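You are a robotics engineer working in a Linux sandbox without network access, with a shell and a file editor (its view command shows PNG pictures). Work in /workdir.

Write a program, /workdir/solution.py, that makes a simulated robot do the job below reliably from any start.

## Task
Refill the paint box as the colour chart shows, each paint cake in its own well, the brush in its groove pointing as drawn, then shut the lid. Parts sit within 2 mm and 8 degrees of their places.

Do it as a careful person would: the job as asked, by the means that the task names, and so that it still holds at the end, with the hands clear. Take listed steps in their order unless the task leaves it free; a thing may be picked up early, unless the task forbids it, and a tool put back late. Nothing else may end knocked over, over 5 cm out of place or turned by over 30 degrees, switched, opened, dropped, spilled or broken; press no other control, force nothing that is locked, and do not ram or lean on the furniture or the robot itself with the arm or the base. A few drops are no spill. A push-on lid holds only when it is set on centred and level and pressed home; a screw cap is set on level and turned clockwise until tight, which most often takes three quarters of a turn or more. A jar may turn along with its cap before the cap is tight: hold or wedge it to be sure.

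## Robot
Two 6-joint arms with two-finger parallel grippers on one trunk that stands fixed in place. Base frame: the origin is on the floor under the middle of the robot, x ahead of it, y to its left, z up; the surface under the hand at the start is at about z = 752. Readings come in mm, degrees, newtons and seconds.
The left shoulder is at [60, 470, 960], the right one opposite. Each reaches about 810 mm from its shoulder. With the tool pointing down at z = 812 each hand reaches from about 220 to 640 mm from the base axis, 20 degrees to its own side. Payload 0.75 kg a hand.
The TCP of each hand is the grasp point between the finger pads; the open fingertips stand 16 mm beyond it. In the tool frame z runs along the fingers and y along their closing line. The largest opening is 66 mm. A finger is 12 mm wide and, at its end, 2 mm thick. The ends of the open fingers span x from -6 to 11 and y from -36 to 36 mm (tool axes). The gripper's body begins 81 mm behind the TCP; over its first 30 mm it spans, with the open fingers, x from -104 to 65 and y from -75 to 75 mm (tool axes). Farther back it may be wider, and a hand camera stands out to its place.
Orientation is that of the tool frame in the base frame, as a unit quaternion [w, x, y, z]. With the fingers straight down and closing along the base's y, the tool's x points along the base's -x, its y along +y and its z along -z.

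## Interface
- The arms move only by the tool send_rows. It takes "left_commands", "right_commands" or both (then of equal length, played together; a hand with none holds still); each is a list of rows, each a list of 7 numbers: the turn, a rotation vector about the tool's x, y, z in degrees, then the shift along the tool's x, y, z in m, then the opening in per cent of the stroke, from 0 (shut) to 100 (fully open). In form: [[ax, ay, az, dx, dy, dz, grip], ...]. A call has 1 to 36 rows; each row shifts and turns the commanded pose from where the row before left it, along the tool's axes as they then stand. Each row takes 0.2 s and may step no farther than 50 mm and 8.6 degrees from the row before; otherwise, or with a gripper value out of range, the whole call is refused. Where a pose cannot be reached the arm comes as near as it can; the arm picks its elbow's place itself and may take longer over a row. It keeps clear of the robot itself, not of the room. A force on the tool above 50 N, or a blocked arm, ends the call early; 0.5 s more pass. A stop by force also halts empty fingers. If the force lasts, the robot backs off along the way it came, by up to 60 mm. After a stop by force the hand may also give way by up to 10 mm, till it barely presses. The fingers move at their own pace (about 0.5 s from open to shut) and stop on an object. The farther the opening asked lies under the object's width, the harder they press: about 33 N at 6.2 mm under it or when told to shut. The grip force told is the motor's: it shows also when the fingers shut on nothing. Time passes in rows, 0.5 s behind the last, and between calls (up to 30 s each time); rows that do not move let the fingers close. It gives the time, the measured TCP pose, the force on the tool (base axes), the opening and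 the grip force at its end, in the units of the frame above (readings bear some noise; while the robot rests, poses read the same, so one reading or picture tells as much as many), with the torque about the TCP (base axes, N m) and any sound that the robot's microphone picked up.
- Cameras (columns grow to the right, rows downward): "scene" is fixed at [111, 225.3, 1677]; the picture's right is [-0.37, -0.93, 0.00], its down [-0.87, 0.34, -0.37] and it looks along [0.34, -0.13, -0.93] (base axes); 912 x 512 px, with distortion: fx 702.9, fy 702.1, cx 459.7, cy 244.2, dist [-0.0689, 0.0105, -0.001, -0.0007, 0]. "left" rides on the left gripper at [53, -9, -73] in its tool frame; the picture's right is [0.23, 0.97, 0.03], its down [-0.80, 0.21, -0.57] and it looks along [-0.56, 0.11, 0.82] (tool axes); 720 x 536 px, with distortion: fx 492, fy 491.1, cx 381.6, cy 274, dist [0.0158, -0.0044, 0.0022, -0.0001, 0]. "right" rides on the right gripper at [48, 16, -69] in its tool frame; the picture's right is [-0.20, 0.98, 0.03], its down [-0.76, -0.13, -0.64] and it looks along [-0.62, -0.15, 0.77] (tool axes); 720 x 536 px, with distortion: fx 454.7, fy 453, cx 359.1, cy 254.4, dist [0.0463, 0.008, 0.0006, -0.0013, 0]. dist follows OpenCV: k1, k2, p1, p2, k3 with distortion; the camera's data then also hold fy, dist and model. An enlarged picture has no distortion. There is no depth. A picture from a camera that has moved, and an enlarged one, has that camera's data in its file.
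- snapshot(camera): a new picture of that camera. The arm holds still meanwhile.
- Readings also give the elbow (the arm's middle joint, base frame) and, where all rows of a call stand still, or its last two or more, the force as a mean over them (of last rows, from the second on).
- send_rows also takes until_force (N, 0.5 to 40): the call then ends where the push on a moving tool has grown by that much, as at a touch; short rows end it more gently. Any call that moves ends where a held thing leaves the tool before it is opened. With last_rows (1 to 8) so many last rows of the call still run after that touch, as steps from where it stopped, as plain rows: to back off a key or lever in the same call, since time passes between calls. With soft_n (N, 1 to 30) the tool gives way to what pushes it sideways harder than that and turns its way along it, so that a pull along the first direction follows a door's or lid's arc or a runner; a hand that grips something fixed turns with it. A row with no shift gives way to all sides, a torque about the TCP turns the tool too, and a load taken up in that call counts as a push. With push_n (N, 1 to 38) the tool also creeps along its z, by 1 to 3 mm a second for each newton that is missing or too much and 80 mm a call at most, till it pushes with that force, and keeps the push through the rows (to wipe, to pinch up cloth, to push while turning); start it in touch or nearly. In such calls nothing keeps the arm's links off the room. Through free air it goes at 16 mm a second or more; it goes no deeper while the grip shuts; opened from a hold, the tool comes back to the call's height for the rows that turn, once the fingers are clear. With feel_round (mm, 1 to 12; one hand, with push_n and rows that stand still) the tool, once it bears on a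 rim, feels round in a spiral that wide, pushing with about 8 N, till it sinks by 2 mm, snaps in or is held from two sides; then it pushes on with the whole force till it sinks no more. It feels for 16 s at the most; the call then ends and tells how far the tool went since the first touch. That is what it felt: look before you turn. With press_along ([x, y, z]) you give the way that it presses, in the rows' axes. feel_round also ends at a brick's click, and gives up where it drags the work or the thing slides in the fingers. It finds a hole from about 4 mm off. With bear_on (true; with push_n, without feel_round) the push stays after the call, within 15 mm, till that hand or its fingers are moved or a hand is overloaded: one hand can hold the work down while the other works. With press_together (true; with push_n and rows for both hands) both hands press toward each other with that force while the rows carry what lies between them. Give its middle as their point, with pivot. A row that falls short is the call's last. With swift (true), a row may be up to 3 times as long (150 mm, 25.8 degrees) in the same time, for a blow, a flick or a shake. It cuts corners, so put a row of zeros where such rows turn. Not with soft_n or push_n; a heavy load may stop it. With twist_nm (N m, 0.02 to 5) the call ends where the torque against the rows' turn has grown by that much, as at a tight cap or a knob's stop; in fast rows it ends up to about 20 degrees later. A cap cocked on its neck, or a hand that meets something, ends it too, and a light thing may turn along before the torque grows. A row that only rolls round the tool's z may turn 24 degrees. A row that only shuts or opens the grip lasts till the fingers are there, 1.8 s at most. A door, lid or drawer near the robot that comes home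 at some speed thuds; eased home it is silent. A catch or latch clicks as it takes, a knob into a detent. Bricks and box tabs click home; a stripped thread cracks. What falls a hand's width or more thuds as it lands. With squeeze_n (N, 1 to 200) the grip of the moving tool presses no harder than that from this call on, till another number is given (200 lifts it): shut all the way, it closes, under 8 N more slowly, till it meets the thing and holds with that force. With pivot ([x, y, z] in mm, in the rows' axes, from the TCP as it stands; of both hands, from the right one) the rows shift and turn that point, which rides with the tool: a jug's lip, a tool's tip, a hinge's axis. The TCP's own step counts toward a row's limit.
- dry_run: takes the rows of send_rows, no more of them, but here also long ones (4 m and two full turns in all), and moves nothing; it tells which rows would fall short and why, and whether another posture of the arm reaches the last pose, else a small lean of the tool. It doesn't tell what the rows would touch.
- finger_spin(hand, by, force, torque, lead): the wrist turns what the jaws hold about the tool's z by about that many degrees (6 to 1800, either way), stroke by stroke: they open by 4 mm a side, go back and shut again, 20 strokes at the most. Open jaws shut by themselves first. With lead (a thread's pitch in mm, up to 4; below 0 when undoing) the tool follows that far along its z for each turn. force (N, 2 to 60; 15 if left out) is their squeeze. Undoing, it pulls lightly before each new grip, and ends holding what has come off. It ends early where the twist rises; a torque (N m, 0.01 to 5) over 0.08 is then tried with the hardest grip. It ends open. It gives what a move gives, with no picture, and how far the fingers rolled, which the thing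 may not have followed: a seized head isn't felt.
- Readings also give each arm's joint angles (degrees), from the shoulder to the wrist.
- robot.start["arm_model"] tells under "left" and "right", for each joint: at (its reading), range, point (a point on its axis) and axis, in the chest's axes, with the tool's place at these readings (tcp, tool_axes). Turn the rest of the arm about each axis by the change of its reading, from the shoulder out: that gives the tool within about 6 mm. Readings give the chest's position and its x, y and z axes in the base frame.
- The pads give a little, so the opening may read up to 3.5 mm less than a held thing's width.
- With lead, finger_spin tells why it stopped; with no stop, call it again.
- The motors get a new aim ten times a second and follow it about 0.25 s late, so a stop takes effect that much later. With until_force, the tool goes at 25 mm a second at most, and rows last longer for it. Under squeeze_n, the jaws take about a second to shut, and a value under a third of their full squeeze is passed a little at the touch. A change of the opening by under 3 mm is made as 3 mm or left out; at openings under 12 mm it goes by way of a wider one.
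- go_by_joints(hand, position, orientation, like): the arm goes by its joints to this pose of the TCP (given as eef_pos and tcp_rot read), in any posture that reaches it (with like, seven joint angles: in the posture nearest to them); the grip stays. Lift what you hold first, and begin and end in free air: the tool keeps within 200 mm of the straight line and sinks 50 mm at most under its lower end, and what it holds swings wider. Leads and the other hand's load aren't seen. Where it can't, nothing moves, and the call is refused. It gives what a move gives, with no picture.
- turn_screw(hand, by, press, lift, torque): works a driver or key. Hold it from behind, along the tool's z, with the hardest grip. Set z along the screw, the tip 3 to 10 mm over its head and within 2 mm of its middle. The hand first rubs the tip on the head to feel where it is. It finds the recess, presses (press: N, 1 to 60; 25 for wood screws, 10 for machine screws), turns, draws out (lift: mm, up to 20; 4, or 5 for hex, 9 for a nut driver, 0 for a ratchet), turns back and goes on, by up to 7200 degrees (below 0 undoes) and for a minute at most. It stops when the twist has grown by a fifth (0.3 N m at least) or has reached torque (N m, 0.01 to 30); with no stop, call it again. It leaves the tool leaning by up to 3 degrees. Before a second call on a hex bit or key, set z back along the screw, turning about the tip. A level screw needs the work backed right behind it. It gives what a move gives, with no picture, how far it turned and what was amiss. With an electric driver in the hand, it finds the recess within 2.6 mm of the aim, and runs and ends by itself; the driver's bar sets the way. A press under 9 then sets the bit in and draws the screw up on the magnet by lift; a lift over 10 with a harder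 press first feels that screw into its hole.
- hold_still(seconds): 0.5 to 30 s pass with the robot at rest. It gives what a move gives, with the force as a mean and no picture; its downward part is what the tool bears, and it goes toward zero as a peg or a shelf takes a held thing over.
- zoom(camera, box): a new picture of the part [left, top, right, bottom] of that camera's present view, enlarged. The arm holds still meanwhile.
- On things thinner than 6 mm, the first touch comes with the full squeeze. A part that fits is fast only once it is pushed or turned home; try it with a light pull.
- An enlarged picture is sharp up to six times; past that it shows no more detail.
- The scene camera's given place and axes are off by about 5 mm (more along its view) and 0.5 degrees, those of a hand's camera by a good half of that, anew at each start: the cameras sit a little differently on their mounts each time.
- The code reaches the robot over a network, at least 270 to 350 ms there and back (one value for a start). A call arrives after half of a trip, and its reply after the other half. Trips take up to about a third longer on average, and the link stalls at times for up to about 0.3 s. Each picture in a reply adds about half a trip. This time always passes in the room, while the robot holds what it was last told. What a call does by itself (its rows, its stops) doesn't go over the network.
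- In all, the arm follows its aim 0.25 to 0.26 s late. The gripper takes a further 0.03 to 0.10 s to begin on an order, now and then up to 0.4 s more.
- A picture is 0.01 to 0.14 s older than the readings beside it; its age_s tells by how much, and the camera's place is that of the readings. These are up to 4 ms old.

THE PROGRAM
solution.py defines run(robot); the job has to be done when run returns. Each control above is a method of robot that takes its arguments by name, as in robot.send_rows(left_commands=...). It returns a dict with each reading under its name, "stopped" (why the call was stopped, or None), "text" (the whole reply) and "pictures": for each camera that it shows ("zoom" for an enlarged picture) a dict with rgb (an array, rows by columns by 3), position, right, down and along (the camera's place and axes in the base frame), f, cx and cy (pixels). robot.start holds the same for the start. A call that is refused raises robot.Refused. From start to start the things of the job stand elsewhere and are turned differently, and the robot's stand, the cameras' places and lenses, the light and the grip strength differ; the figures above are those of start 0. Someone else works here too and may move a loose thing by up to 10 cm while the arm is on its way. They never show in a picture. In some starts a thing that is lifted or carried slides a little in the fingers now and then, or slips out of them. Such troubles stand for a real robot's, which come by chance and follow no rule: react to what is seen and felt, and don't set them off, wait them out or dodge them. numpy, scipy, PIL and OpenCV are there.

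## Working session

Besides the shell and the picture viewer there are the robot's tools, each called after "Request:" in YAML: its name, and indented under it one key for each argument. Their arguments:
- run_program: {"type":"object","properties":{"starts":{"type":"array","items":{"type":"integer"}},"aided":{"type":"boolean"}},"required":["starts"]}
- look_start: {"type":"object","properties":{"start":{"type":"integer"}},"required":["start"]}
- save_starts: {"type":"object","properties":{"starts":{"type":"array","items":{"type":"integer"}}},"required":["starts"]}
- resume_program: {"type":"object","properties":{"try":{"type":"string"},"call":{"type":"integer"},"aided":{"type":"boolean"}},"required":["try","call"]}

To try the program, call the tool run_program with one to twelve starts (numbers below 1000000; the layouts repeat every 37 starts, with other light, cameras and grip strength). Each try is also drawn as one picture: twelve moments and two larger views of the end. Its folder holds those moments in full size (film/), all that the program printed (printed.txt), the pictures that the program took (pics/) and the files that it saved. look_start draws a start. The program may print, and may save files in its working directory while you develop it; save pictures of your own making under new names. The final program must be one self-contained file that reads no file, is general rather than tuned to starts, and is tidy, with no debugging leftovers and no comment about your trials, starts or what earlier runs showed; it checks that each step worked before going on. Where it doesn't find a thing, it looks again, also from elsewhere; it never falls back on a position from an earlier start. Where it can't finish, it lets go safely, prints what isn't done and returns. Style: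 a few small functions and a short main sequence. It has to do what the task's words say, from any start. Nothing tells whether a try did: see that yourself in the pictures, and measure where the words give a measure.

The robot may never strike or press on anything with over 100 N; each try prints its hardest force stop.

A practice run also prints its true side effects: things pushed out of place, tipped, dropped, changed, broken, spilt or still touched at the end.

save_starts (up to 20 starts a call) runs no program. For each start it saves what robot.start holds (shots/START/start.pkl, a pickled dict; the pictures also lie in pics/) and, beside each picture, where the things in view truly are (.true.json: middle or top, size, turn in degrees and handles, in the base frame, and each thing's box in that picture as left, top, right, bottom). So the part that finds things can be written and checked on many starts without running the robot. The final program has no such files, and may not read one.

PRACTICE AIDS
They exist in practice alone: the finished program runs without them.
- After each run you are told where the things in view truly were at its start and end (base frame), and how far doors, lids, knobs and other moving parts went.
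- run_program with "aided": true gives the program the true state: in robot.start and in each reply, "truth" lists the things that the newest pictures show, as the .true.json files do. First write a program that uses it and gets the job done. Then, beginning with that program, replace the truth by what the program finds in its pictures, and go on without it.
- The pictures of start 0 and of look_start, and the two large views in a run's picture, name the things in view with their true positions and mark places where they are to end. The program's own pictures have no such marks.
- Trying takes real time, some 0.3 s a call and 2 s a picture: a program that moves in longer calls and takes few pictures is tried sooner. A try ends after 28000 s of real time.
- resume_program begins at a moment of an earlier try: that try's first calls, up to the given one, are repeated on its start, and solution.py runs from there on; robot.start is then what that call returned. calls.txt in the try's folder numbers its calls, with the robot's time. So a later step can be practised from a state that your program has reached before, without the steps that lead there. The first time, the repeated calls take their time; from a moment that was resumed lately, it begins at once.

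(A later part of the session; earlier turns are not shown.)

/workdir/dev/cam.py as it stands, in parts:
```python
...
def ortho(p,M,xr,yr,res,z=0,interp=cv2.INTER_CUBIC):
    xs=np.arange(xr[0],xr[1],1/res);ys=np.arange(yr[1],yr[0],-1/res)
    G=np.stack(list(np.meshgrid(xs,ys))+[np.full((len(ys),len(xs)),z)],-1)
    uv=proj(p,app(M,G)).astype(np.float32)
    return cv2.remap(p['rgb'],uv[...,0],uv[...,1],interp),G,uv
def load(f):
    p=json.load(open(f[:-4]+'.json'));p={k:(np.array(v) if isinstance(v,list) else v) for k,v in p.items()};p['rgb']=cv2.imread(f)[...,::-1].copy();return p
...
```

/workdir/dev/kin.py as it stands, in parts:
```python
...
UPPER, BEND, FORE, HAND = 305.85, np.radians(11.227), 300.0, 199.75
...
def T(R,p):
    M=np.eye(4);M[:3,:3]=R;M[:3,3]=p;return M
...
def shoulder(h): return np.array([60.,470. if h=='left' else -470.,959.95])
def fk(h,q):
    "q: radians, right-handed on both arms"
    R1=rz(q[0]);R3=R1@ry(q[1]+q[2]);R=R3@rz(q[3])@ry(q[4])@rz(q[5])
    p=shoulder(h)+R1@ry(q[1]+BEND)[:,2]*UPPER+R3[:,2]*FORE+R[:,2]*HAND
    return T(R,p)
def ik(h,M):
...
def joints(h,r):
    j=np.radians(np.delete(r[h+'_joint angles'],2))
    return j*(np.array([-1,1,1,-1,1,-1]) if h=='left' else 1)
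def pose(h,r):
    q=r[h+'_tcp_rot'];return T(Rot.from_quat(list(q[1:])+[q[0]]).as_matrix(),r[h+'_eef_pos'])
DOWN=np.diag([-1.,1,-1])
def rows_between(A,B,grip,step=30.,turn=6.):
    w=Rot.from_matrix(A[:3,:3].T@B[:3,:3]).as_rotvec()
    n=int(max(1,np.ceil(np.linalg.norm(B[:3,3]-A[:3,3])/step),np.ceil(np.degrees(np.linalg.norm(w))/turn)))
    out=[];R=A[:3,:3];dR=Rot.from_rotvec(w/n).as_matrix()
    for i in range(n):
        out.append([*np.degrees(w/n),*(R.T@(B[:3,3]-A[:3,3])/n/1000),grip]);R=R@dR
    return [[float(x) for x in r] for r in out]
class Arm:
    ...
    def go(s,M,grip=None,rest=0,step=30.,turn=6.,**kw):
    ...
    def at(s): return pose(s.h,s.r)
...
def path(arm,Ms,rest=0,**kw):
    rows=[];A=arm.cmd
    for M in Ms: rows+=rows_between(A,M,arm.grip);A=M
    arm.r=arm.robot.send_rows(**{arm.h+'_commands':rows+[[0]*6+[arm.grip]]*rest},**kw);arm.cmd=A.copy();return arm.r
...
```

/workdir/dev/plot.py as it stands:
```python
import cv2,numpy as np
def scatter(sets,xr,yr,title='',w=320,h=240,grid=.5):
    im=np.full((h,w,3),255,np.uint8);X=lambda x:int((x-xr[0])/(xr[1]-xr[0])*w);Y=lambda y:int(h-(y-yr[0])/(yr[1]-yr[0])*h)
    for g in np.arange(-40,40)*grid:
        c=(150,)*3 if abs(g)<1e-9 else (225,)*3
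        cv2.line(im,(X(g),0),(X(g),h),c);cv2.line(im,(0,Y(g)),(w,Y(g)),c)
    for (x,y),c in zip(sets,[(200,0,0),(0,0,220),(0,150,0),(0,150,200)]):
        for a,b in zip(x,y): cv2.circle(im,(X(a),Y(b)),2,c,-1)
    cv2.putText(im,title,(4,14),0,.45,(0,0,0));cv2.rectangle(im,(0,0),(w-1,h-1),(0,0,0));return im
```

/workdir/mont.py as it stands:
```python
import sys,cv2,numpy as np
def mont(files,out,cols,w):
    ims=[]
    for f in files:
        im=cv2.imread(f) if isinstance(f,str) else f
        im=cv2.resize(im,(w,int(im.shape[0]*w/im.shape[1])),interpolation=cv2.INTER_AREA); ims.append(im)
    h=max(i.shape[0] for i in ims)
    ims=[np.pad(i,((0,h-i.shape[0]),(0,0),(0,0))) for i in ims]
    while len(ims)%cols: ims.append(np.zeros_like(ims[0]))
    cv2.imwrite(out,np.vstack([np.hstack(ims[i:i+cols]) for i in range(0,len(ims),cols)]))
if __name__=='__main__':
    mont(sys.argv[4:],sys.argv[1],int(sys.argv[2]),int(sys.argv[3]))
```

View /workdir/start0/pics/000_left.png

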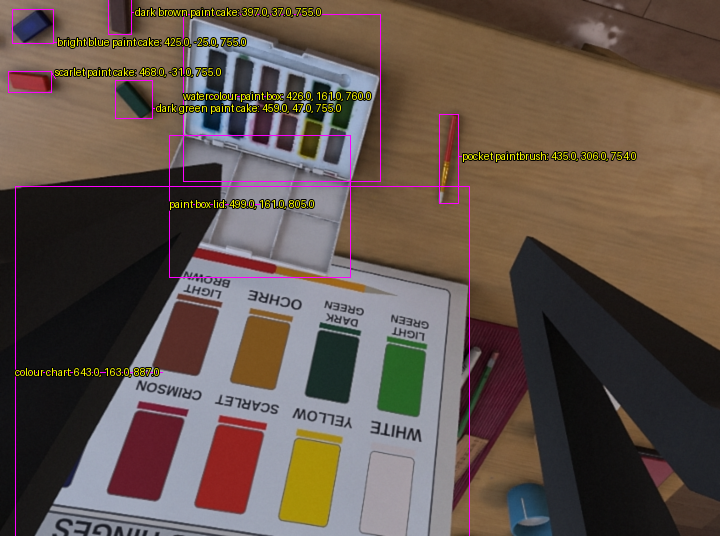

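```bash
cd /workdir && df -h . | tail -1 && du -sh runs shots && cat > t14.py <<'E'
import sys;sys.path.insert(0,'/workdir/dev')
from kin import *
from cam import *
import pickle
from scipy.optimize import least_squares
np.set_printoptions(precision=2,suppress=True,linewidth=200,floatmode='fixed')
for s in (5,10,14):
    D=pickle.load(open(f'runs/011_start{s}/data.pkl','rb'))
    K=np.array([d[0] for d in D]);C=[fk('left',d[1]) for d in D];Q=np.array([ik('left',pose('left',d[2])) for d in D]);J=np.array([joints('left',d[2]) for d in D])
    print(s,'ik-joint',np.degrees(Q-J)[K==0].std(0),np.degrees(Q-J)[K==1].std(0),np.degrees(Q-J)[K==1].mean(0),'q',np.degrees(J[K==1].mean(0)))
    print(set(d[2]['text'].split('\n')[0][:100] for d in D))
    for k in (0,1):
        I=np.where(K==k)[0]
        for part in np.array_split(I,4):
            print('   ',k,np.mean([C[i][:3,3]-pose('left',D[i][2])[:3,3] for i in part],0),np.degrees(np.mean([D[i][1]-J[i] for i in part],0)),np.degrees(J[part].mean(0)))
print(D[200][2]['text'])
E
python t14.py
```

```text
/dev/vda        252G  2.7G   79G   4% /
1.1G	runs
228M	shots
5 ik-joint [0.05 0.05 0.05 0.06 0.06 0.09] [0.03 0.20 0.40 0.05 0.24 0.06] [-0.01  0.00 -0.01  0.03 -0.01 -0.05] q [-69.02  63.31  29.18   8.27  92.46 -69.09]
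{'clock: 332.5', 'clock: 243.7', 'clock: 110.2', 'clock: 143.3', 'clock: 224.3', 'clock: 203.4', 'clock: 207.6', 'clock: 274.8', 'clock: 319.2', 'clock: 284.1', 'clock: 306.9', 'clock: 350.1', 'clock: 246.8', 'clock: 95.1', 'clock: 175.7', 'clock: 40.9', 'clock: 84.7', 'clock: 163.6', 'clock: 208.6', 'clock: 101.1', 'clock: 116.3', 'clock: 282.1', 'clock: 296.5', 'clock: 172.6', 'clock: 266.8', 'clock: 26.3', 'clock: 19.1', 'clock: 253.3', 'clock: 121.7', 'clock: 287.4', 'clock: 355.4', 'clock: 87.8', 'clock: 108.2', 'clock: 323.2', 'clock: 254.3', 'clock: 171.6', 'clock: 140.3', 'clock: 164.6', 'clock: 107.2', 'clock: 307.9', 'clock: 338.9', 'clock: 256.3', 'clock: 105.2', 'clock: 301.9', 'clock: 327.4', 'clock: 152.4', 'clock: 73.7', 'clock: 170.6', 'clock: 325.3', 'clock: 217.0', 'clock: 335.7', 'clock: 28.3', 'clock: 184.3', 'clock: 115.3', 'clock: 94.1', 'clock: 47.9', 'clock: 214.7', 'clock: 24.3', 'clock: 157.5', 'clock: 165.6', 'clock: 29.4', 'clock: 61.3', 'clock: 48.9', 'clock: 354.1', 'clock: 93.1', 'clock: 71.5', 'clock: 11.9', 'clock: 112.2', 'clock: 342.9', 'clock: 197.4', 'clock: 285.1', 'clock: 137.3', 'clock: 142.3', 'clock: 139.3', 'clock: 33.5', 'clock: 85.7', 'clock: 212.7', 'clock: 260.5', 'clock: 111.2', 'clock: 31.4', 'clock: 248.1', 'clock: 37.9', 'clock: 201.4', 'clock: 96.1', 'clock: 49.9', 'clock: 283.1', 'clock: 241.7', 'clock: 35.8', 'clock: 77.7', 'clock: 161.6', 'clock: 204.4', 'clock: 206.4', 'clock: 220.3', 'clock: 232.4', 'clock: 75.7', 'clock: 270.8', 'clock: 128.1', 'clock: 205.4', 'clock: 196.3', 'clock: 60.1', 'clock: 358.5', 'clock: 145.3', 'clock: 250.1', 'clock: 252.3', 'clock: 97.1', 'clock: 13.0', 'clock: 78.7', 'clock: 119.5', 'clock: 178.7', 'clock: 27.3', 'clock: 202.4', 'clock: 57.0', 'clock: 341.9', 'clock: 337.9', 'clock: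 91.1', 'clock: 330.5', 'clock: 67.5', 'clock: 42.9', 'clock: 257.3', 'clock: 249.1', 'clock: 192.0', 'clock: 333.7', 'clock: 177.7', 'clock: 69.5', 'clock: 8.9', 'clock: 233.5', 'clock: 6.9', 'clock: 349.0', 'clock: 63.3', 'clock: 64.4', 'clock: 276.8', 'clock: 50.9', 'clock: 269.8', 'clock: 227.3', 'clock: 221.3', 'clock: 218.1', 'clock: 106.2', 'clock: 279.0', 'clock: 155.4', 'clock: 125.8', 'clock: 343.9', 'clock: 200.4', 'clock: 132.1', 'clock: 303.9', 'clock: 264.7', 'clock: 56.0', 'clock: 160.6', 'clock: 43.9', 'clock: 173.6', 'clock: 289.4', 'clock: 7.9', 'clock: 273.8', 'clock: 104.1', 'clock: 295.5', 'clock: 189.5', 'clock: 88.8', 'clock: 272.8', 'clock: 314.1', 'clock: 299.8', 'clock: 89.9', 'clock: 239.7', 'clock: 65.4', 'clock: 293.5', 'clock: 72.6', 'clock: 265.8', 'clock: 187.5', 'clock: 38.9', 'clock: 305.9', 'clock: 290.4', 'clock: 234.5', 'clock: 322.2', 'clock: 359.5', 'clock: 236.6', 'clock: 14.0', 'clock: 321.2', 'clock: 262.5', 'clock: 339.9', 'clock: 76.7', 'clock: 158.6', 'clock: 336.7', 'clock: 271.8', 'clock: 100.1', 'clock: 188.5', 'clock: 138.3', 'clock: 297.8', 'clock: 222.3', 'clock: 134.2', 'clock: 109.2', 'clock: 317.2', 'clock: 154.4', 'clock: 195.3', 'clock: 193.0', 'clock: 229.3', 'clock: 51.9', 'clock: 318.2', 'clock: 226.3', 'clock: 251.3', 'clock: 310.9', 'clock: 124.8', 'clock: 340.9', 'clock: 62.3', 'clock: 261.5', 'clock: 245.8', 'clock: 82.7', 'clock: 198.4', 'clock: 66.4', 'clock: 9.9', 'clock: 344.9', 'clock: 46.9', 'clock: 268.8', 'clock: 313.0', 'clock: 151.4', 'clock: 352.1', 'clock: 148.4', 'clock: 147.4', 'clock: 199.4', 'clock: 316.2', 'clock: 326.3', 'clock: 255.3', 'clock: 22.1', 'clock: 166.6', 'clock: 331.5', 'clock: 309.9', 'clock: 334.7', 'clock: 129.1', 'clock: 39.9', 'clock: 267.8', 'clock: 68.5', 'clock: 81.7', 'clock: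 133.2', 'clock: 345.9', 'clock: 44.9', 'clock: 277.9', 'clock: 231.4', 'clock: 315.2', 'clock: 348.0', 'clock: 127.0', 'clock: 190.8', 'clock: 242.7', 'clock: 237.6', 'clock: 351.1', 'clock: 300.8', 'clock: 113.3', 'clock: 41.9', 'clock: 174.7', 'clock: 34.8', 'clock: 99.1', 'clock: 141.3', 'clock: 159.6', 'clock: 153.4', 'clock: 304.9', 'clock: 281.1', 'clock: 144.3', 'clock: 136.3', 'clock: 288.4', 'clock: 58.1', 'clock: 23.1', 'clock: 298.8', 'clock: 55.0', 'clock: 356.5', 'clock: 258.3', 'clock: 79.7', 'clock: 168.6', 'clock: 357.5', 'clock: 146.4', 'clock: 120.6', 'clock: 118.5', 'clock: 80.7', 'clock: 213.7', 'clock: 219.1', 'clock: 320.2', 'clock: 117.5', 'clock: 211.6', 'clock: 324.3', 'clock: 194.1', 'clock: 329.5', 'clock: 16.1', 'clock: 83.7', 'clock: 210.6', 'clock: 259.3', 'clock: 59.1', 'clock: 263.5', 'clock: 98.1', 'clock: 328.4', 'clock: 156.4', 'clock: 275.8', 'clock: 54.0', 'clock: 235.5', 'clock: 103.1', 'clock: 286.2', 'clock: 294.5', 'clock: 186.5', 'clock: 179.7', 'clock: 25.3', 'clock: 209.6', 'clock: 102.1', 'clock: 114.3', 'clock: 228.3', 'clock: 238.6', 'clock: 17.1', 'clock: 280.1', 'clock: 308.9', 'clock: 74.7', 'clock: 135.2', 'clock: 162.6', 'clock: 169.6', 'clock: 292.5', 'clock: 32.4', 'clock: 92.1', 'clock: 130.1', 'clock: 122.8', 'clock: 149.4', 'clock: 244.7', 'clock: 176.7', 'clock: 86.7', 'clock: 18.1', 'clock: 150.4', 'clock: 15.1', 'clock: 215.7', 'clock: 70.5', 'clock: 185.3', 'clock: 36.8', 'clock: 131.1', 'clock: 225.3', 'clock: 123.8', 'clock: 223.3', 'clock: 21.1', 'clock: 240.7', 'clock: 20.1', 'clock: 347.0', 'clock: 167.6', 'clock: 302.9', 'clock: 230.3', 'clock: 291.5', 'clock: 311.9', 'clock: 30.4', 'clock: 353.1', 'clock: 52.9', 'clock: 45.9', 'clock: 10.9'}
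    0 [0.69 1.23 0.19] [ 0.00  0.01 -0.08  0.48  0.15 -0.27] [-34.93  -6.37 129.47  -3.69  55.84 -34.44]
    0 [ 0.93  0.57 -0.38] [-0.10  0.27 -0.22  0.52  0.16 -0.36] [-34.23 -11.40 131.82  -5.31  56.47 -33.10]
    0 [ 0.93  0.34 -0.08] [-0.13  0.25 -0.28  0.55  0.22 -0.43] [-34.39 -11.07 130.66  -4.73  53.89 -31.47]
    0 [ 0.83  0.41 -0.10] [-0.13  0.20 -0.25  0.52  0.21 -0.44] [-34.41  -8.43 130.99  -5.05  54.67 -31.50]
    1 [3.00 0.30 9.94] [ 0.55 -1.01  0.01 -0.73  0.28  0.57] [-66.88  62.45  28.71   5.72  92.98 -66.78]
    1 [ 4.52  0.94 10.60] [ 0.75 -1.30  0.38 -0.89  0.07  0.73] [-69.50  63.93  28.61   8.87  93.03 -69.17]
    1 [ 4.53  0.70 11.42] [ 0.72 -1.30  0.25 -0.85  0.13  0.71] [-69.61  64.04  28.33   9.74  92.31 -69.84]
    1 [ 4.80  0.65 10.36] [ 0.76 -1.06 -0.00 -0.85  0.25  0.81] [-70.10  62.85  31.08   8.82  91.51 -70.63]
10 ik-joint [0.05 0.05 0.05 0.06 0.06 0.10] [0.03 0.15 0.30 0.06 0.18 0.06] [-0.01 -0.02  0.01  0.04 -0.02 -0.06] q [-56.89  49.50  38.09  -0.40  81.72 -64.91]
{'clock: 148.1', 'clock: 346.4', 'clock: 180.3', 'clock: 350.8', 'clock: 369.6', 'clock: 322.9', 'clock: 138.0', 'clock: 42.0', 'clock: 372.0', 'clock: 238.5', 'clock: 169.3', 'clock: 308.4', 'clock: 215.2', 'clock: 188.0', 'clock: 349.8', 'clock: 192.4', 'clock: 217.4', 'clock: 95.1', 'clock: 179.2', 'clock: 78.5', 'clock: 163.6', 'clock: 90.7', 'clock: 128.0', 'clock: 27.8', 'clock: 183.5', 'clock: 208.6', 'clock: 11.4', 'clock: 53.0', 'clock: 184.7', 'clock: 93.0', 'clock: 156.9', 'clock: 292.6', 'clock: 254.6', 'clock: 253.3', 'clock: 19.1', 'clock: 99.5', 'clock: 132.4', 'clock: 79.5', 'clock: 284.8', 'clock: 107.3', 'clock: 365.0', 'clock: 336.4', 'clock: 64.2', 'clock: 171.6', 'clock: 140.3', 'clock: 348.6', 'clock: 357.4', 'clock: 282.4', 'clock: 327.4', 'clock: 97.3',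 'clock: 114.9', 'clock: 335.3', 'clock: 342.1', 'clock: 22.4', 'clock: 153.7', 'clock: 88.3', 'clock: 12.5', 'clock: 339.6', 'clock: 145.9', 'clock: 80.6', 'clock: 87.2', 'clock: 202.6', 'clock: 325.1', 'clock: 270.1', 'clock: 311.6', 'clock: 121.5', 'clock: 141.4', 'clock: 112.8', 'clock: 230.8', 'clock: 44.2', 'clock: 354.1', 'clock: 32.2', 'clock: 66.5', 'clock: 174.9', 'clock: 34.4', 'clock: 41.0', 'clock: 376.4', 'clock: 345.3', 'clock: 46.4', 'clock: 299.2', 'clock: 356.3', 'clock: 307.2', 'clock: 28.9', 'clock: 193.4', 'clock: 362.9', 'clock: 289.3', 'clock: 361.8', 'clock: 45.3', 'clock: 70.9', 'clock: 166.1', 'clock: 207.5', 'clock: 25.7', 'clock: 247.6', 'clock: 109.5', 'clock: 363.9', 'clock: 20.2', 'clock: 91.8', 'clock: 150.3', 'clock: 385.3', 'clock: 9.1', 'clock: 24.6', 'clock: 123.7', 'clock: 76.3', 'clock: 181.4', 'clock: 36.6', 'clock: 338.5', 'clock: 360.7', 'clock: 261.4', 'clock: 8.1', 'clock: 198.2', 'clock: 293.7', 'clock: 384.2', 'clock: 56.3', 'clock: 35.4', 'clock: 164.8', 'clock: 252.1', 'clock: 366.2', 'clock: 257.8', 'clock: 210.8', 'clock: 237.4', 'clock: 353.0', 'clock: 347.5', 'clock: 333.0', 'clock: 266.9', 'clock: 203.7', 'clock: 48.6', 'clock: 39.8', 'clock: 118.3', 'clock: 105.0', 'clock: 223.1', 'clock: 155.8', 'clock: 13.6', 'clock: 106.2', 'clock: 182.4', 'clock: 200.4', 'clock: 233.1', 'clock: 274.5', 'clock: 317.3', 'clock: 30.0', 'clock: 59.7', 'clock: 96.2', 'clock: 368.4', 'clock: 264.7', 'clock: 260.2', 'clock: 330.7', 'clock: 359.6', 'clock: 222.0', 'clock: 263.6', 'clock: 113.8', 'clock: 343.2', 'clock: 38.8', 'clock: 380.8', 'clock: 102.8', 'clock: 226.4', 'clock: 265.8', 'clock: 280.2', 'clock: 73.0', 'clock: 139.2', 'clock: 242.9', 'clock: 57.4', 'clock: 305.9', 'clock: 290.4', 'clock: 300.3', 'clock: 83.9', 'clock: 218.5',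 'clock: 275.6', 'clock: 262.5', 'clock: 279.1', 'clock: 161.5', 'clock: 15.8', 'clock: 89.4', 'clock: 216.3', 'clock: 259.1', 'clock: 149.2', 'clock: 374.1', 'clock: 74.2', 'clock: 160.3', 'clock: 344.2', 'clock: 295.9', 'clock: 108.4', 'clock: 244.0', 'clock: 21.3', 'clock: 224.2', 'clock: 82.8', 'clock: 303.7', 'clock: 337.5', 'clock: 315.1', 'clock: 206.1', 'clock: 176.0', 'clock: 234.2', 'clock: 383.1', 'clock: 51.9', 'clock: 235.3', 'clock: 151.5', 'clock: 7.0', 'clock: 386.4', 'clock: 276.9', 'clock: 124.8', 'clock: 178.2', 'clock: 287.1', 'clock: 355.2', 'clock: 86.1', 'clock: 367.4', 'clock: 103.9', 'clock: 110.6', 'clock: 131.3', 'clock: 60.8', 'clock: 58.5', 'clock: 23.5', 'clock: 318.4', 'clock: 326.3', 'clock: 250.9', 'clock: 331.8', 'clock: 316.2', 'clock: 273.4', 'clock: 154.8', 'clock: 211.8', 'clock: 135.8', 'clock: 378.6', 'clock: 248.8', 'clock: 129.1', 'clock: 67.6', 'clock: 37.7', 'clock: 61.9', 'clock: 246.4', 'clock: 231.9', 'clock: 272.3', 'clock: 158.0', 'clock: 302.6', 'clock: 340.8', 'clock: 125.9', 'clock: 288.2', 'clock: 213.0', 'clock: 120.4', 'clock: 81.7', 'clock: 201.5', 'clock: 33.3', 'clock: 285.9', 'clock: 127.0', 'clock: 16.9', 'clock: 117.1', 'clock: 228.7', 'clock: 269.0', 'clock: 49.7', 'clock: 214.1', 'clock: 239.6', 'clock: 94.0', 'clock: 199.3', 'clock: 186.9', 'clock: 304.9', 'clock: 159.2', 'clock: 172.8', 'clock: 133.6', 'clock: 63.0', 'clock: 271.2', 'clock: 236.4', 'clock: 319.5', 'clock: 14.7', 'clock: 377.5', 'clock: 122.6', 'clock: 134.7', 'clock: 309.4', 'clock: 358.6', 'clock: 267.9', 'clock: 313.8', 'clock: 301.4', 'clock: 168.3', 'clock: 294.8', 'clock: 296.9', 'clock: 229.7', 'clock: 147.0', 'clock: 249.9', 'clock: 189.1', 'clock: 256.7', 'clock: 10.2', 'clock: 143.7', 'clock: 312.7', 'clock: 26.8', 'clock: 152.6',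 'clock: 68.7', 'clock: 100.6', 'clock: 170.4', 'clock: 328.4', 'clock: 190.2', 'clock: 50.8', 'clock: 144.8', 'clock: 352.0', 'clock: 130.2', 'clock: 241.8', 'clock: 387.5', 'clock: 111.7', 'clock: 205.0', 'clock: 209.7', 'clock: 283.5', 'clock: 173.8', 'clock: 310.5', 'clock: 329.6', 'clock: 177.1', 'clock: 321.8', 'clock: 98.4', 'clock: 142.6', 'clock: 65.3', 'clock: 191.3', 'clock: 167.1', 'clock: 72.0', 'clock: 162.6', 'clock: 85.0', 'clock: 219.7', 'clock: 54.1', 'clock: 116.0', 'clock: 101.7', 'clock: 136.9', 'clock: 31.1', 'clock: 47.5', 'clock: 77.4', 'clock: 298.1', 'clock: 320.7', 'clock: 255.7', 'clock: 43.2', 'clock: 185.8', 'clock: 379.7', 'clock: 370.7', 'clock: 373.1', 'clock: 225.3', 'clock: 382.1', 'clock: 245.4', 'clock: 278.0', 'clock: 221.0', 'clock: 240.7', 'clock: 75.2', 'clock: 281.3', 'clock: 334.1', 'clock: 291.5', 'clock: 18.0', 'clock: 55.2', 'clock: 375.2', 'clock: 119.4', 'clock: 324.0', 'clock: 227.6', 'clock: 69.8'}
    0 [0.63 1.24 0.54] [-0.03  0.00 -0.17  0.58  0.31 -0.41] [-34.32  -6.12 129.84  -4.67  54.79 -33.00]
    0 [ 0.97  0.96 -0.05] [-0.05  0.23 -0.26  0.58  0.30 -0.46] [-34.55 -11.11 132.46  -6.03  55.07 -32.20]
    0 [0.78 0.98 0.09] [-0.06  0.21 -0.29  0.63  0.40 -0.41] [-34.90 -10.57 130.74  -5.45  52.40 -31.40]
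    0 [ 0.80  0.84 -0.51] [-0.07  0.30 -0.25  0.59  0.27 -0.49] [-34.92  -8.79 130.92  -5.66  53.91 -30.93]
    1 [-4.98  0.07  1.71] [-0.37 -0.36  0.31 -0.09  0.63  0.11] [-60.24  56.98  27.16   1.00  90.10 -63.32]
    1 [-6.37 -1.37  1.30] [-0.59  0.30 -0.96  0.09  1.54  0.33] [-56.31  49.56  39.44  -0.49  79.31 -64.90]
    1 [-6.51 -2.57  0.92] [-0.72  0.51 -1.26  0.21  1.60  0.26] [-55.33  46.08  43.30  -0.52  78.20 -65.81]
    1 [-6.37 -2.19 -1.76] [-0.67  0.69 -1.13  0.18  1.47  0.30] [-55.63  45.18  42.69  -1.62  79.11 -65.65]
14 ik-joint [0.05 0.04 0.05 0.07 0.06 0.09] [0.03 0.17 0.35 0.05 0.20 0.05] [-0.01 -0.03  0.05  0.04 -0.05 -0.06] q [-60.50  52.05  36.16   1.21  91.34 -62.89]
{'clock: 346.4', 'clock: 180.3', 'clock: 157.7', 'clock: 47.0', 'clock: 155.6', 'clock: 85.3', 'clock: 110.3', 'clock: 189.0', 'clock: 31.5', 'clock: 153.6', 'clock: 270.3', 'clock: 188.0', 'clock: 200.8', 'clock: 246.8', 'clock: 217.4', 'clock: 78.0', 'clock: 142.4', 'clock: 14.9', 'clock: 297.0', 'clock: 40.9', 'clock: 350.7', 'clock: 90.7', 'clock: 195.4', 'clock: 288.9', 'clock: 67.7', 'clock: 48.1', 'clock: 98.9', 'clock: 170.1', 'clock: 295.0', 'clock: 50.1', 'clock: 15.9', 'clock: 108.2', 'clock: 225.2', 'clock: 161.8', 'clock: 339.1', 'clock: 303.5', 'clock: 140.3', 'clock: 107.2', 'clock: 171.1', 'clock: 230.4', 'clock: 282.5', 'clock: 327.9', 'clock: 94.8', 'clock: 105.2', 'clock: 51.1', 'clock: 312.2', 'clock: 121.9', 'clock: 342.1', 'clock: 37.8', 'clock: 10.8', 'clock: 181.3', 'clock: 220.7', 'clock: 334.0', 'clock: 314.2', 'clock: 53.2', 'clock: 77.0', 'clock: 284.7', 'clock: 292.9', 'clock: 332.9', 'clock: 173.2', 'clock: 120.9', 'clock: 248.9', 'clock: 331.9', 'clock: 356.8', 'clock: 166.0', 'clock: 256.2', 'clock: 29.4', 'clock: 324.6', 'clock: 87.4', 'clock: 131.2',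 'clock: 7.8', 'clock: 176.2', 'clock: 139.3', 'clock: 71.8', 'clock: 33.5', 'clock: 113.4', 'clock: 260.5', 'clock: 345.3', 'clock: 111.4', 'clock: 193.3', 'clock: 299.2', 'clock: 144.4', 'clock: 64.6', 'clock: 72.9', 'clock: 325.8', 'clock: 164.0', 'clock: 357.8', 'clock: 241.7', 'clock: 361.1', 'clock: 319.4', 'clock: 109.3', 'clock: 296.0', 'clock: 118.6', 'clock: 52.1', 'clock: 304.6', 'clock: 91.7', 'clock: 232.4', 'clock: 177.3', 'clock: 128.1', 'clock: 250.1', 'clock: 290.9', 'clock: 96.9', 'clock: 197.8', 'clock: 158.7', 'clock: 58.3', 'clock: 28.4', 'clock: 335.0', 'clock: 229.4', 'clock: 169.1', 'clock: 355.8', 'clock: 115.5', 'clock: 100.0', 'clock: 347.4', 'clock: 163.0', 'clock: 42.9', 'clock: 252.1', 'clock: 125.0', 'clock: 209.0', 'clock: 363.3', 'clock: 215.4', 'clock: 352.7', 'clock: 266.9', 'clock: 289.9', 'clock: 132.2', 'clock: 175.2', 'clock: 276.4', 'clock: 21.0', 'clock: 39.8', 'clock: 172.2', 'clock: 262.8', 'clock: 25.4', 'clock: 223.1', 'clock: 148.5', 'clock: 106.2', 'clock: 212.1', 'clock: 13.9', 'clock: 145.4', 'clock: 92.8', 'clock: 317.3', 'clock: 306.8', 'clock: 73.9', 'clock: 196.8', 'clock: 362.1', 'clock: 43.9', 'clock: 322.6', 'clock: 343.2', 'clock: 56.2', 'clock: 206.9', 'clock: 214.3', 'clock: 236.5', 'clock: 38.8', 'clock: 358.8', 'clock: 143.4', 'clock: 218.6', 'clock: 316.3', 'clock: 57.3', 'clock: 336.0', 'clock: 210.1', 'clock: 122.9', 'clock: 154.6', 'clock: 34.5', 'clock: 8.8', 'clock: 54.2', 'clock: 224.1', 'clock: 234.5', 'clock: 300.3', 'clock: 198.8', 'clock: 93.8', 'clock: 174.2', 'clock: 62.6', 'clock: 69.7', 'clock: 123.9', 'clock: 149.5', 'clock: 89.4', 'clock: 244.8', 'clock: 291.9', 'clock: 119.6', 'clock: 63.6', 'clock: 138.3', 'clock: 274.4', 'clock: 75.9', 'clock: 323.6', 'clock: 134.2', 'clock: 168.1', 'clock: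 186.0', 'clock: 101.0', 'clock: 203.9', 'clock: 159.7', 'clock: 321.4', 'clock: 201.8', 'clock: 151.5', 'clock: 258.2', 'clock: 309.0', 'clock: 310.1', 'clock: 340.1', 'clock: 348.4', 'clock: 79.2', 'clock: 302.5', 'clock: 277.4', 'clock: 268.2', 'clock: 245.8', 'clock: 279.5', 'clock: 194.3', 'clock: 150.5', 'clock: 81.2', 'clock: 136.2', 'clock: 216.4', 'clock: 27.4', 'clock: 318.4', 'clock: 261.6', 'clock: 117.6', 'clock: 22.1', 'clock: 60.3', 'clock: 26.4', 'clock: 341.1', 'clock: 129.1', 'clock: 272.3', 'clock: 137.2', 'clock: 283.6', 'clock: 221.9', 'clock: 133.2', 'clock: 179.3', 'clock: 84.2', 'clock: 44.9', 'clock: 207.9', 'clock: 281.5', 'clock: 231.4', 'clock: 326.9', 'clock: 86.3', 'clock: 315.2', 'clock: 227.2', 'clock: 320.4', 'clock: 24.1', 'clock: 16.9', 'clock: 70.7', 'clock: 82.2', 'clock: 74.9', 'clock: 219.6', 'clock: 242.7', 'clock: 205.9', 'clock: 237.6', 'clock: 307.8', 'clock: 6.7', 'clock: 83.2', 'clock: 61.5', 'clock: 41.9', 'clock: 243.8', 'clock: 104.2', 'clock: 239.6', 'clock: 141.3', 'clock: 257.2', 'clock: 247.8', 'clock: 301.3', 'clock: 305.7', 'clock: 263.8', 'clock: 251.1', 'clock: 127.1', 'clock: 23.1', 'clock: 330.9', 'clock: 11.8', 'clock: 49.1', 'clock: 20.0', 'clock: 146.4', 'clock: 165.0', 'clock: 213.3', 'clock: 66.7', 'clock: 328.9', 'clock: 313.2', 'clock: 351.7', 'clock: 271.3', 'clock: 114.5', 'clock: 192.3', 'clock: 191.1', 'clock: 354.8', 'clock: 32.5', 'clock: 17.9', 'clock: 211.1', 'clock: 152.6', 'clock: 68.7', 'clock: 259.3', 'clock: 294.0', 'clock: 95.8', 'clock: 344.3', 'clock: 235.5', 'clock: 9.8', 'clock: 353.7', 'clock: 103.1', 'clock: 273.3', 'clock: 253.1', 'clock: 88.4', 'clock: 156.7', 'clock: 240.6', 'clock: 360.1', 'clock: 80.2', 'clock: 199.8', 'clock: 97.9', 'clock: 228.3', 'clock: 264.9', 'clock: 238.6', 'clock: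 329.9', 'clock: 280.5', 'clock: 311.1', 'clock: 59.3', 'clock: 233.4', 'clock: 338.1', 'clock: 135.2', 'clock: 147.5', 'clock: 269.2', 'clock: 130.1', 'clock: 167.0', 'clock: 178.3', 'clock: 102.0', 'clock: 116.6', 'clock: 275.4', 'clock: 285.8', 'clock: 287.8', 'clock: 46.0', 'clock: 190.1', 'clock: 286.8', 'clock: 298.1', 'clock: 254.2', 'clock: 36.8', 'clock: 226.2', 'clock: 187.0', 'clock: 35.7', 'clock: 202.9', 'clock: 12.8', 'clock: 112.4', 'clock: 349.6', 'clock: 337.0', 'clock: 55.2', 'clock: 160.7', 'clock: 18.9', 'clock: 30.4', 'clock: 126.1', 'clock: 278.4', 'clock: 65.6', 'clock: 265.9', 'clock: 204.9', 'clock: 255.2'}
    0 [1.25 1.13 0.61] [-0.02  0.15 -0.35  0.63  0.44 -0.33] [-34.63  -7.39 131.55  -5.11  53.50 -33.70]
    0 [1.65 1.03 0.14] [ 0.00  0.32 -0.42  0.68  0.41 -0.40] [-35.21 -12.26 134.03  -6.73  53.99 -33.22]
    0 [ 1.63  0.99 -0.11] [ 0.02  0.41 -0.47  0.65  0.46 -0.29] [-35.70 -12.32 132.38  -5.86  51.44 -32.25]
    0 [ 1.72  0.84 -0.19] [ 0.02  0.44 -0.46  0.60  0.41 -0.27] [-35.79 -10.50 132.95  -6.01  52.73 -33.00]
    1 [-1.42 -1.28  4.14] [-0.13 -0.66  0.51 -0.15 -0.23  0.04] [-62.10  59.47  24.99   1.41  96.74 -62.98]
    1 [-1.47 -2.34  3.16] [-0.22  0.13 -0.87 -0.03  0.47  0.10] [-59.77  51.05  40.08   0.76  89.22 -62.79]
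    1 [-1.77 -2.30  2.46] [-0.26  0.23 -0.90 -0.03  0.48 -0.00] [-59.88  48.58  39.87   1.60  89.22 -63.11]
    1 [-1.54 -2.41  1.34] [-0.22  0.33 -0.89 -0.10  0.38  0.00] [-60.22  48.94  39.86   1.06  90.10 -62.66]
clock: 217.4
left_eef_pos: [340.3, -34.4, 877.1]
left_tcp_rot: [0.004, 0.003, 1.0, 0.018]
left_ft_force: [6.6, -14.1, -0.8]
left_torque: [0.01, 0.02, 0.07]
left_grip_width: 65.9
left_finger_force: 0.1
left_joint angles: [61.4, 56.2, 0.0, 34.0, -1.4, 91.3, 61.1]
left_elbow: [194.9, 222.1, 1077.9]
right_eef_pos: [300.1, -518.9, 1027.9]
right_tcp_rot: [-0.001, 0.002, 1.0, 0.006]
right_ft_force: [4.0, -0.6, 1.6]
right_torque: [0.02, 0.07, -0.05]
right_grip_width: 65.9
right_finger_force: 0.0
right_joint angles: [-12.1, -21.1, 0.0, 117.6, 0.7, 83.8, -12.0]
right_elbow: [9.0, -459.0, 1261.0]
left joints allow a turn about the tool's z of: [230.0, -110.0]
chest position: [0.0, -0.1, 960.2]
chest axes: [[1.0, 0.0, 0.0], [0.0, 1.0, 0.0], [0.0, 0.0, 1.0]]
```

```bash
cd /workdir && python - <<'E'
import pickle,collections
for s in (5,10,14):
    D=pickle.load(open(f'runs/011_start{s}/data.pkl','rb'))
    c=collections.Counter()
    for i,d in enumerate(D):
        for l in d[2]['text'].split('\n'):
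            if not l.startswith(('clock','left','right','chest')): c[l[:60]]+=1;ex=(i,l)
    print(s,len(c),list(c.items())[:3],collections.Counter(str(d[2]['stopped'])[:80] for d in D).most_common(3), min(d[2]['left_joint angles'][3] for d in D))
E
cat > solution.py <<'E'
import sys;sys.path.insert(0,'/workdir/dev')
from kin import *
import pickle,time
np.set_printoptions(precision=2,suppress=True,linewidth=200,floatmode='fixed')
def extra(r): return [l for l in r['text'].split('\n') if not l.startswith(('clock','left','right','chest'))],r['stopped']
def gbj(robot,A,M):
    q=Rot.from_matrix(M[:3,:3]).as_quat();t=time.time();c=A.r['clock']
    A.r=robot.go_by_joints(hand=A.h,position=M[:3,3].tolist(),orientation=[q[3],*q[:3]],like=list(A.r[A.h+'_joint angles']));A.cmd=M.copy()
    print('gbj %.1f %.1f'%(time.time()-t,A.r['clock']-c),A.at()[:3,3]-M[:3,3],np.degrees(joints(A.h,A.r)-ik(A.h,M)),extra(A.r))
def run(robot):
    L=Arm(robot,'left');R=Arm(robot,'right')
    R.go(T(DOWN,[300,-520,1030]))
    for p in ([300,300,900],[301,300,900],[302,300,900],[302,302,900],[302,302,898],[302,302,900],[330,0,900],[300,300,900]):
        gbj(robot,L,T(DOWN,p))
    rng=np.random.default_rng(0);D=[]
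    for k,p in enumerate(([300,300,900],[330,-35,900])):
        L.go(T(DOWN,p),rest=2);q0=ik('left',L.cmd)
        for i in range(100):
            q=joints('left',L.r)
            u=np.radians([.6,1.,.8,.5,.5,.7])*rng.uniform(-1,1,6)*(rng.random(6)<.6)+.05*(q0-q)
            if i%2: u[:3]=0
            L.go(fk('left',q+u));D.append((k,q+u,L.log[-1][1]))
    pickle.dump(D,open('data.pkl','wb'))
    for y in (-50,-55,-60,-63,-66,-70,-75):
        M=T(DOWN,[330,y,900]);print(robot.dry_run(left_commands=rows_between(L.cmd,M,100))['text'][:200])
        L.go(M);print(y,'%.1f'%np.linalg.norm(M[:3,3]+[0,0,HAND]-shoulder('left')),L.at()[:3,3]-M[:3,3],np.degrees(joints('left',L.r)),extra(L.r))
    L.go(T(DOWN,[300,300,900]),rest=2);print(L.at()[:3,3])
E
```

```text
5 0 [] [('None', 340)] 13.5
10 0 [] [('None', 340)] 12.3
14 0 [] [('None', 340)] 13.1
```

Request:
run_program:
  starts: [5]
  aided: true

```text
start 5: the program ran to its end; ended at 239 s after 226 calls; force stops 0; side effects: none; picture: runs/012_start5/film.png
truly, at the start (base frame, mm): watercolour paint box middle [533.0, 167.0, 760.0], turned 91.0 degrees; light green paint cake middle [518.0, -117.0, 755.0], turned 135.0 degrees; white paint cake middle [398.0, -106.0, 755.0], turned -171.0 degrees; dark green paint cake middle [483.0, -51.0, 755.0], turned 26.0 degrees; yellow paint cake middle [389.0, -185.0, 755.0], turned -41.0 degrees; ochre paint cake middle [509.0, -239.0, 755.0], turned -18.0 degrees; scarlet paint cake middle [432.0, -94.0, 755.0], turned 156.0 degrees; light brown paint cake middle [551.0, -55.0, 755.0], turned -153.0 degrees; crimson paint cake middle [541.0, -163.0, 755.0], turned 126.0 degrees; dark brown paint cake middle [470.0, -202.0, 755.0],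 turned 12.0 degrees; bright blue paint cake middle [420.0, -26.0, 755.0], turned -56.0 degrees; black paint cake middle [428.0, 39.0, 755.0], turned 64.0 degrees; dark blue paint cake middle [461.0, -156.0, 755.0], turned -19.0 degrees; pocket paintbrush middle [527.0, 341.0, 754.0], turned 24.0 degrees; paint box lid middle [610.0, 169.0, 808.0], turned to 122.0 degrees (shut 0.0, open 122.0); colour chart middle [715.0, 71.0, 886.0], turned -105.0 degrees
truly, at the end (base frame, mm): watercolour paint box middle [533.0, 167.0, 760.0], turned 91.0 degrees; light green paint cake middle [518.0, -117.0, 755.0], turned 135.0 degrees; white paint cake middle [398.0, -106.0, 755.0], turned -171.0 degrees; dark green paint cake middle [483.0, -51.0, 755.0], turned 26.0 degrees; yellow paint cake middle [389.0, -185.0, 755.0], turned -41.0 degrees; ochre paint cake middle [509.0, -239.0, 755.0], turned -18.0 degrees; scarlet paint cake middle [432.0, -94.0, 755.0], turned 156.0 degrees; light brown paint cake middle [551.0, -55.0, 755.0], turned -153.0 degrees; crimson paint cake middle [541.0, -163.0, 755.0], turned 126.0 degrees; dark brown paint cake middle [470.0, -202.0, 755.0], turned 12.0 degrees; bright blue paint cake middle [420.0, -26.0, 755.0], turned -56.0 degrees; black paint cake middle [428.0, 39.0, 755.0], turned 64.0 degrees; dark blue paint cake middle [461.0, -156.0, 755.0], turned -19.0 degrees; pocket paintbrush middle [527.0, 341.0, 754.0], turned 24.0 degrees; paint box lid middle [610.0, 169.0, 808.0], turned to 122.0 degrees (shut 0.0, open 122.0); rinsing bowl middle [558.0, -553.0, 782.0], turned -152.0 degrees
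truly, parts that move: paint box lid turns from 0 (shut) to 122 (open) degrees: 122 at the start, 122 to 122 on the way, 122 at the end
gbj 1.3 5.2 [-2.10 -0.30 -5.50] [-0.29  1.17 -0.01 -0.00  0.14  0.11] ([], None)
gbj 0.9 1.0 [-3.30 -0.20 -5.40] [-0.30  0.93  0.16 -0.00  0.11 -0.00] ([], None)
gbj 0.6 1.0 [-3.70  0.50 -5.80] [-0.31  0.79  0.32 -0.00  0.09  0.09] ([], None)
gbj 0.6 1.1 [-3.00 -0.20 -5.70] [-0.33  0.99  0.09 -0.00  0.12 -0.03] ([], None)
gbj 0.6 1.0 [-2.20 -0.60 -3.90] [-0.33  0.76 -0.00 -0.00  0.14  0.07] ([], None)
gbj 0.6 1.0 [-2.30  0.00 -6.10] [-0.23  0.99  0.19 -0.00 -0.08  0.17] ([], None)
gbj 1.7 2.4 [-1.60  4.60 -9.50] [ 0.12  0.45  1.09 -0.00 -0.04  0.22] ([], None)
gbj 1.4 2.3 [-2.80 -0.30 -6.10] [-0.39  1.17 -0.01 -0.00  0.14 -0.39] ([], None)
every row is in reach
-50 602.4 [ -5.70   1.20 -12.60] [-63.00  60.10  24.40   0.10  97.30 -62.80] ([], None)
every row is in reach
-55 606.7 [ -3.60   2.40 -10.80] [-63.00  64.50  15.30   0.10 101.70 -62.80] ([], None)
left hand would fall short: row 1 (row 1: the arm is stretched; short by 6.0 mm and 0.0 degrees; no clear posture reaches the last pose from here; it does with the tool turned by [-11.0, -11.0, 0.0] d
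-60 611.0 [ -3.60   7.30 -10.70] [-63.00  64.50  15.20   0.10 101.70 -62.80] ([], None)
every row is in reach
-63 613.6 [ -3.70  10.30 -11.40] [-63.00  64.60  15.20   0.10 101.70 -62.80] ([], None)
every row is in reach
-66 616.2 [ -3.70  13.30 -11.40] [-63.00  64.60  15.20   0.10 101.70 -62.80] ([], None)
left hand would fall short: row 1 (row 1: the arm is stretched; short by 4.0 mm and 0.0 degrees; no clear posture reaches the last pose from here; it does with the tool turned by [-15.0, 0.0, 0.0] deg
-70 619.7 [ -3.60  16.90 -11.70] [-63.00  65.10  14.20   0.10 102.10 -62.80] ([], None)
left hand would fall short: row 1 (row 1: the arm is stretched; short by 5.0 mm and 0.0 degrees; no clear posture reaches the last pose from here; it does with the tool turned by [-11.0, -11.0, 0.0] d
-75 624.1 [ -3.50  21.60 -11.40] [-63.00  65.50  13.40   0.10 102.40 -62.80] ([], None)
[294.00 317.10 892.30]
```

```bash
cd /workdir && cat > t14.py <<'E'
import sys;sys.path.insert(0,'/workdir/dev')
from kin import *
from plot import scatter
from mont import mont
import pickle
np.set_printoptions(precision=2,suppress=True,linewidth=200,floatmode='fixed')
D=pickle.load(open(f'runs/012_start5/data.pkl','rb'))
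K=np.array([d[0] for d in D]);U=np.degrees([d[1] for d in D]);J=np.degrees([joints('left',d[2]) for d in D])
ims=[]
for k in (0,1):
    I=np.where(K==k)[0][1:]
    for j in range(6):
        ims.append(scatter([(U[S,j]-J[S-1,j],J[S,j]-J[S-1,j]+np.random.uniform(-.03,.03,len(S))) for S in (I[I%2==0],I[I%2==1])],(-1.3,1.3),(-1,1),f'k{k} j{j}'))
mont(ims,'v/a.png',3,320)
E
python t14.py
```

```text
(no output)
```

View /workdir/v/a.png

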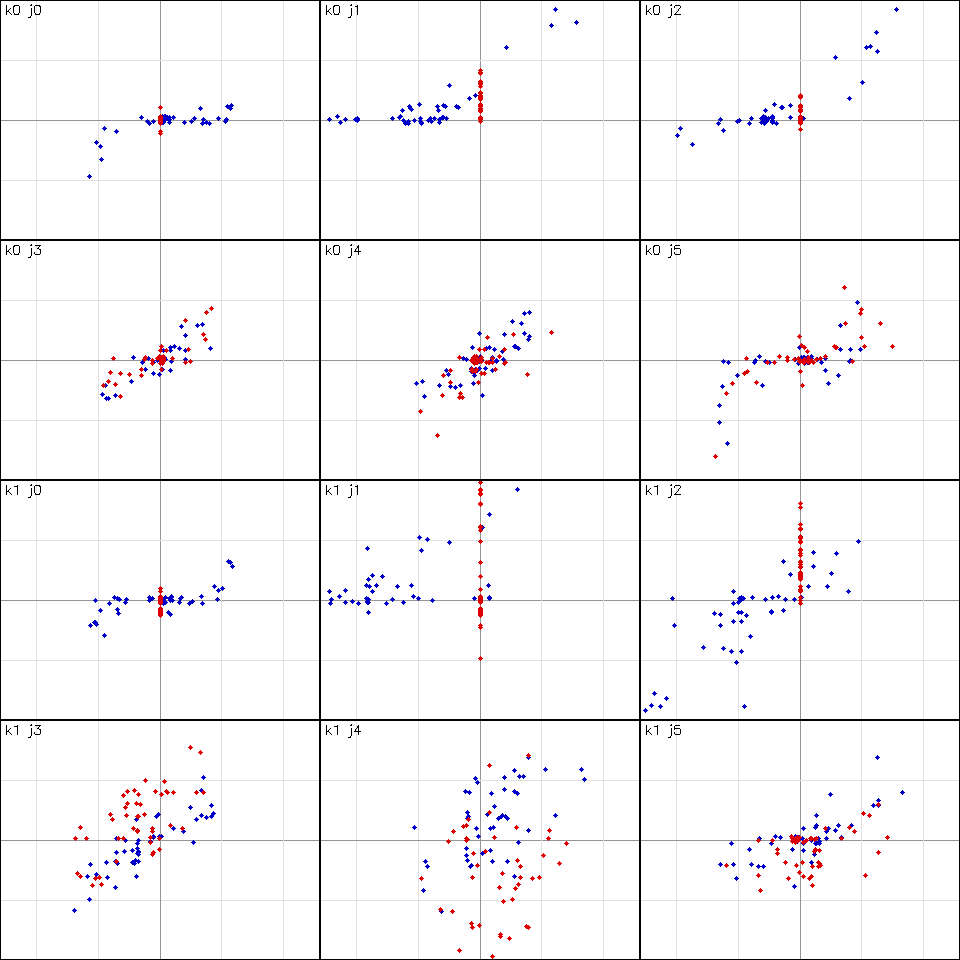

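```bash
cd /workdir && ls runs/010_start0/pics | head -8; cat runs/010_start0/pics/$(ls runs/010_start0/pics | grep left.json | sed -n 3p); echo; head -12 runs/010_start0/calls.txt; ls runs/008_start0/pics | grep zoom | head -3; ls runs/009_start26/pics | grep zoom | head -3; python - <<'E'
import pickle
D,t=pickle.load(open('runs/010_start0/data.pkl','rb'))
print([(i,d['h'] and d['h'][0],d['tag'][:2]) for i,d in enumerate(D)])
p=D[5]['p'];print({k:v for k,v in p.items() if k!='rgb'})
E
```

```text
000_left.json
000_left.png
000_right.json
000_right.png
000_scene.json
000_scene.png
004_scene.json
004_scene.png
{"position": [284.5, 295.9, 1079.8], "right": [-0.2314, 0.9723, -0.033], "down": [0.7992, 0.2093, 0.5635], "along": [0.5548, 0.1041, -0.8255], "f": 492.0, "cx": 381.6, "cy": 274.0, "fy": 491.1, "dist": [0.0158, -0.0044, 0.0022, -0.0001, 0], "model": "radial", "age_s": 0.067}
1 2.7 s send_rows
2 6.5 s send_rows
3 6.8 s snapshot
4 8.6 s send_rows
5 8.9 s snapshot
6 11.1 s send_rows
7 11.4 s snapshot
8 13.6 s send_rows
9 14.0 s snapshot
10 16.2 s send_rows
11 16.5 s snapshot
12 20.6 s send_rows
005_zoom.json
005_zoom.png
009_zoom.json
[(0, 's', 'sc'), (1, 'l', 'su'), (2, 'l', 'su'), (3, 'l', 'su'), (4, 'l', 'su'), (5, 'l', 'ch'), (6, 'l', 'ch'), (7, 'l', 'ch'), (8, 'l', 'ch'), (9, 'l', 'ch'), (10, 'l', 'ch'), (11, 'l', 'ch'), (12, 'l', 'ch'), (13, 'l', 'ro'), (14, 'l', 'ro'), (15, 'l', 'ro'), (16, 'l', 'ro'), (17, 'l', 'ro'), (18, 'l', 'ro'), (19, 'l', 'ro'), (20, 'l', 'ro'), (21, 'l', 'ro'), (22, 'l', 'ne'), (23, 'l', 'ne'), (24, 'l', 'fi'), (25, 'l', 'fi'), (26, 'l', 'fi'), (27, 'l', 'fi'), (28, 'l', 'fi'), (29, 'r', 'su'), (30, 'r', 'su'), (31, 'r', 'su'), (32, 'r', 'ch'), (33, 'r', 'ch'), (34, 'r', 'ch'), (35, 'r', 'ch'), (36, 'r', 'ch'), (37, 'r', 'ch'), (38, 'r',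 'ch'), (39, 'r', 'ch'), (40, 'r', 'ro'), (41, 'r', 'ro'), (42, 'r', 'ro'), (43, 'r', 'ro'), (44, 'r', 'ro'), (45, 'r', 'ro'), (46, 'r', 'ro'), (47, 'r', 'ro'), (48, 'r', 'ro'), (49, 'r', 'ne'), (50, 'r', 'ne'), (51, 'r', 'ne'), (52, 'r', 'ne'), (53, 'r', 'ne'), (54, 'r', 'fi'), (55, 'r', 'fi'), (56, 'r', 'fi'), (57, 'r', 'fi'), (58, 'r', 'fi')]
{'position': array([279.6, 436.8, 951.1]), 'right': array([ 0.3509,  0.8549, -0.3821]), 'down': array([0.2897, 0.2889, 0.9125]), 'along': array([ 0.8905, -0.4308, -0.1463]), 'f': 492.0, 'cx': 381.6, 'cy': 274.0, 'fy': 491.1, 'dist': array([ 0.0158, -0.0044,  0.0022, -0.0001,  0.    ]), 'model': 'radial', 'age_s': 0.086}
```

```bash
cd /workdir && cat > t15.py <<'E'
import sys;sys.path.insert(0,'/workdir/dev')
from vis2 import *
import pickle
from mont import mont
OBS=pickle.load(open('obs.pkl','rb'))
D,t=pickle.load(open('runs/010_start0/data.pkl','rb'))
O=OBS[0][0]
o=max([o for o in O if o['kind']=='chart'],key=lambda o:o['n'])
a=ortho(D[o['k']]['p'],o['M'],(-240,240),(-170,190),1.4)[0]
o=max([o for o in O if o['kind']=='box' and o['tag']=='round'],key=lambda o:o['n'])
b=ortho(D[o['k']]['p'],o['M'],(-96,96),(-72,72),3.5)[0]
mont([a[...,::-1],b[...,::-1],D[22]['p']['rgb'][...,::-1],D[50]['p']['rgb'][...,::-1]],'v/a.png',2,672)
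E
python t15.py
```

```text
(no output)
```

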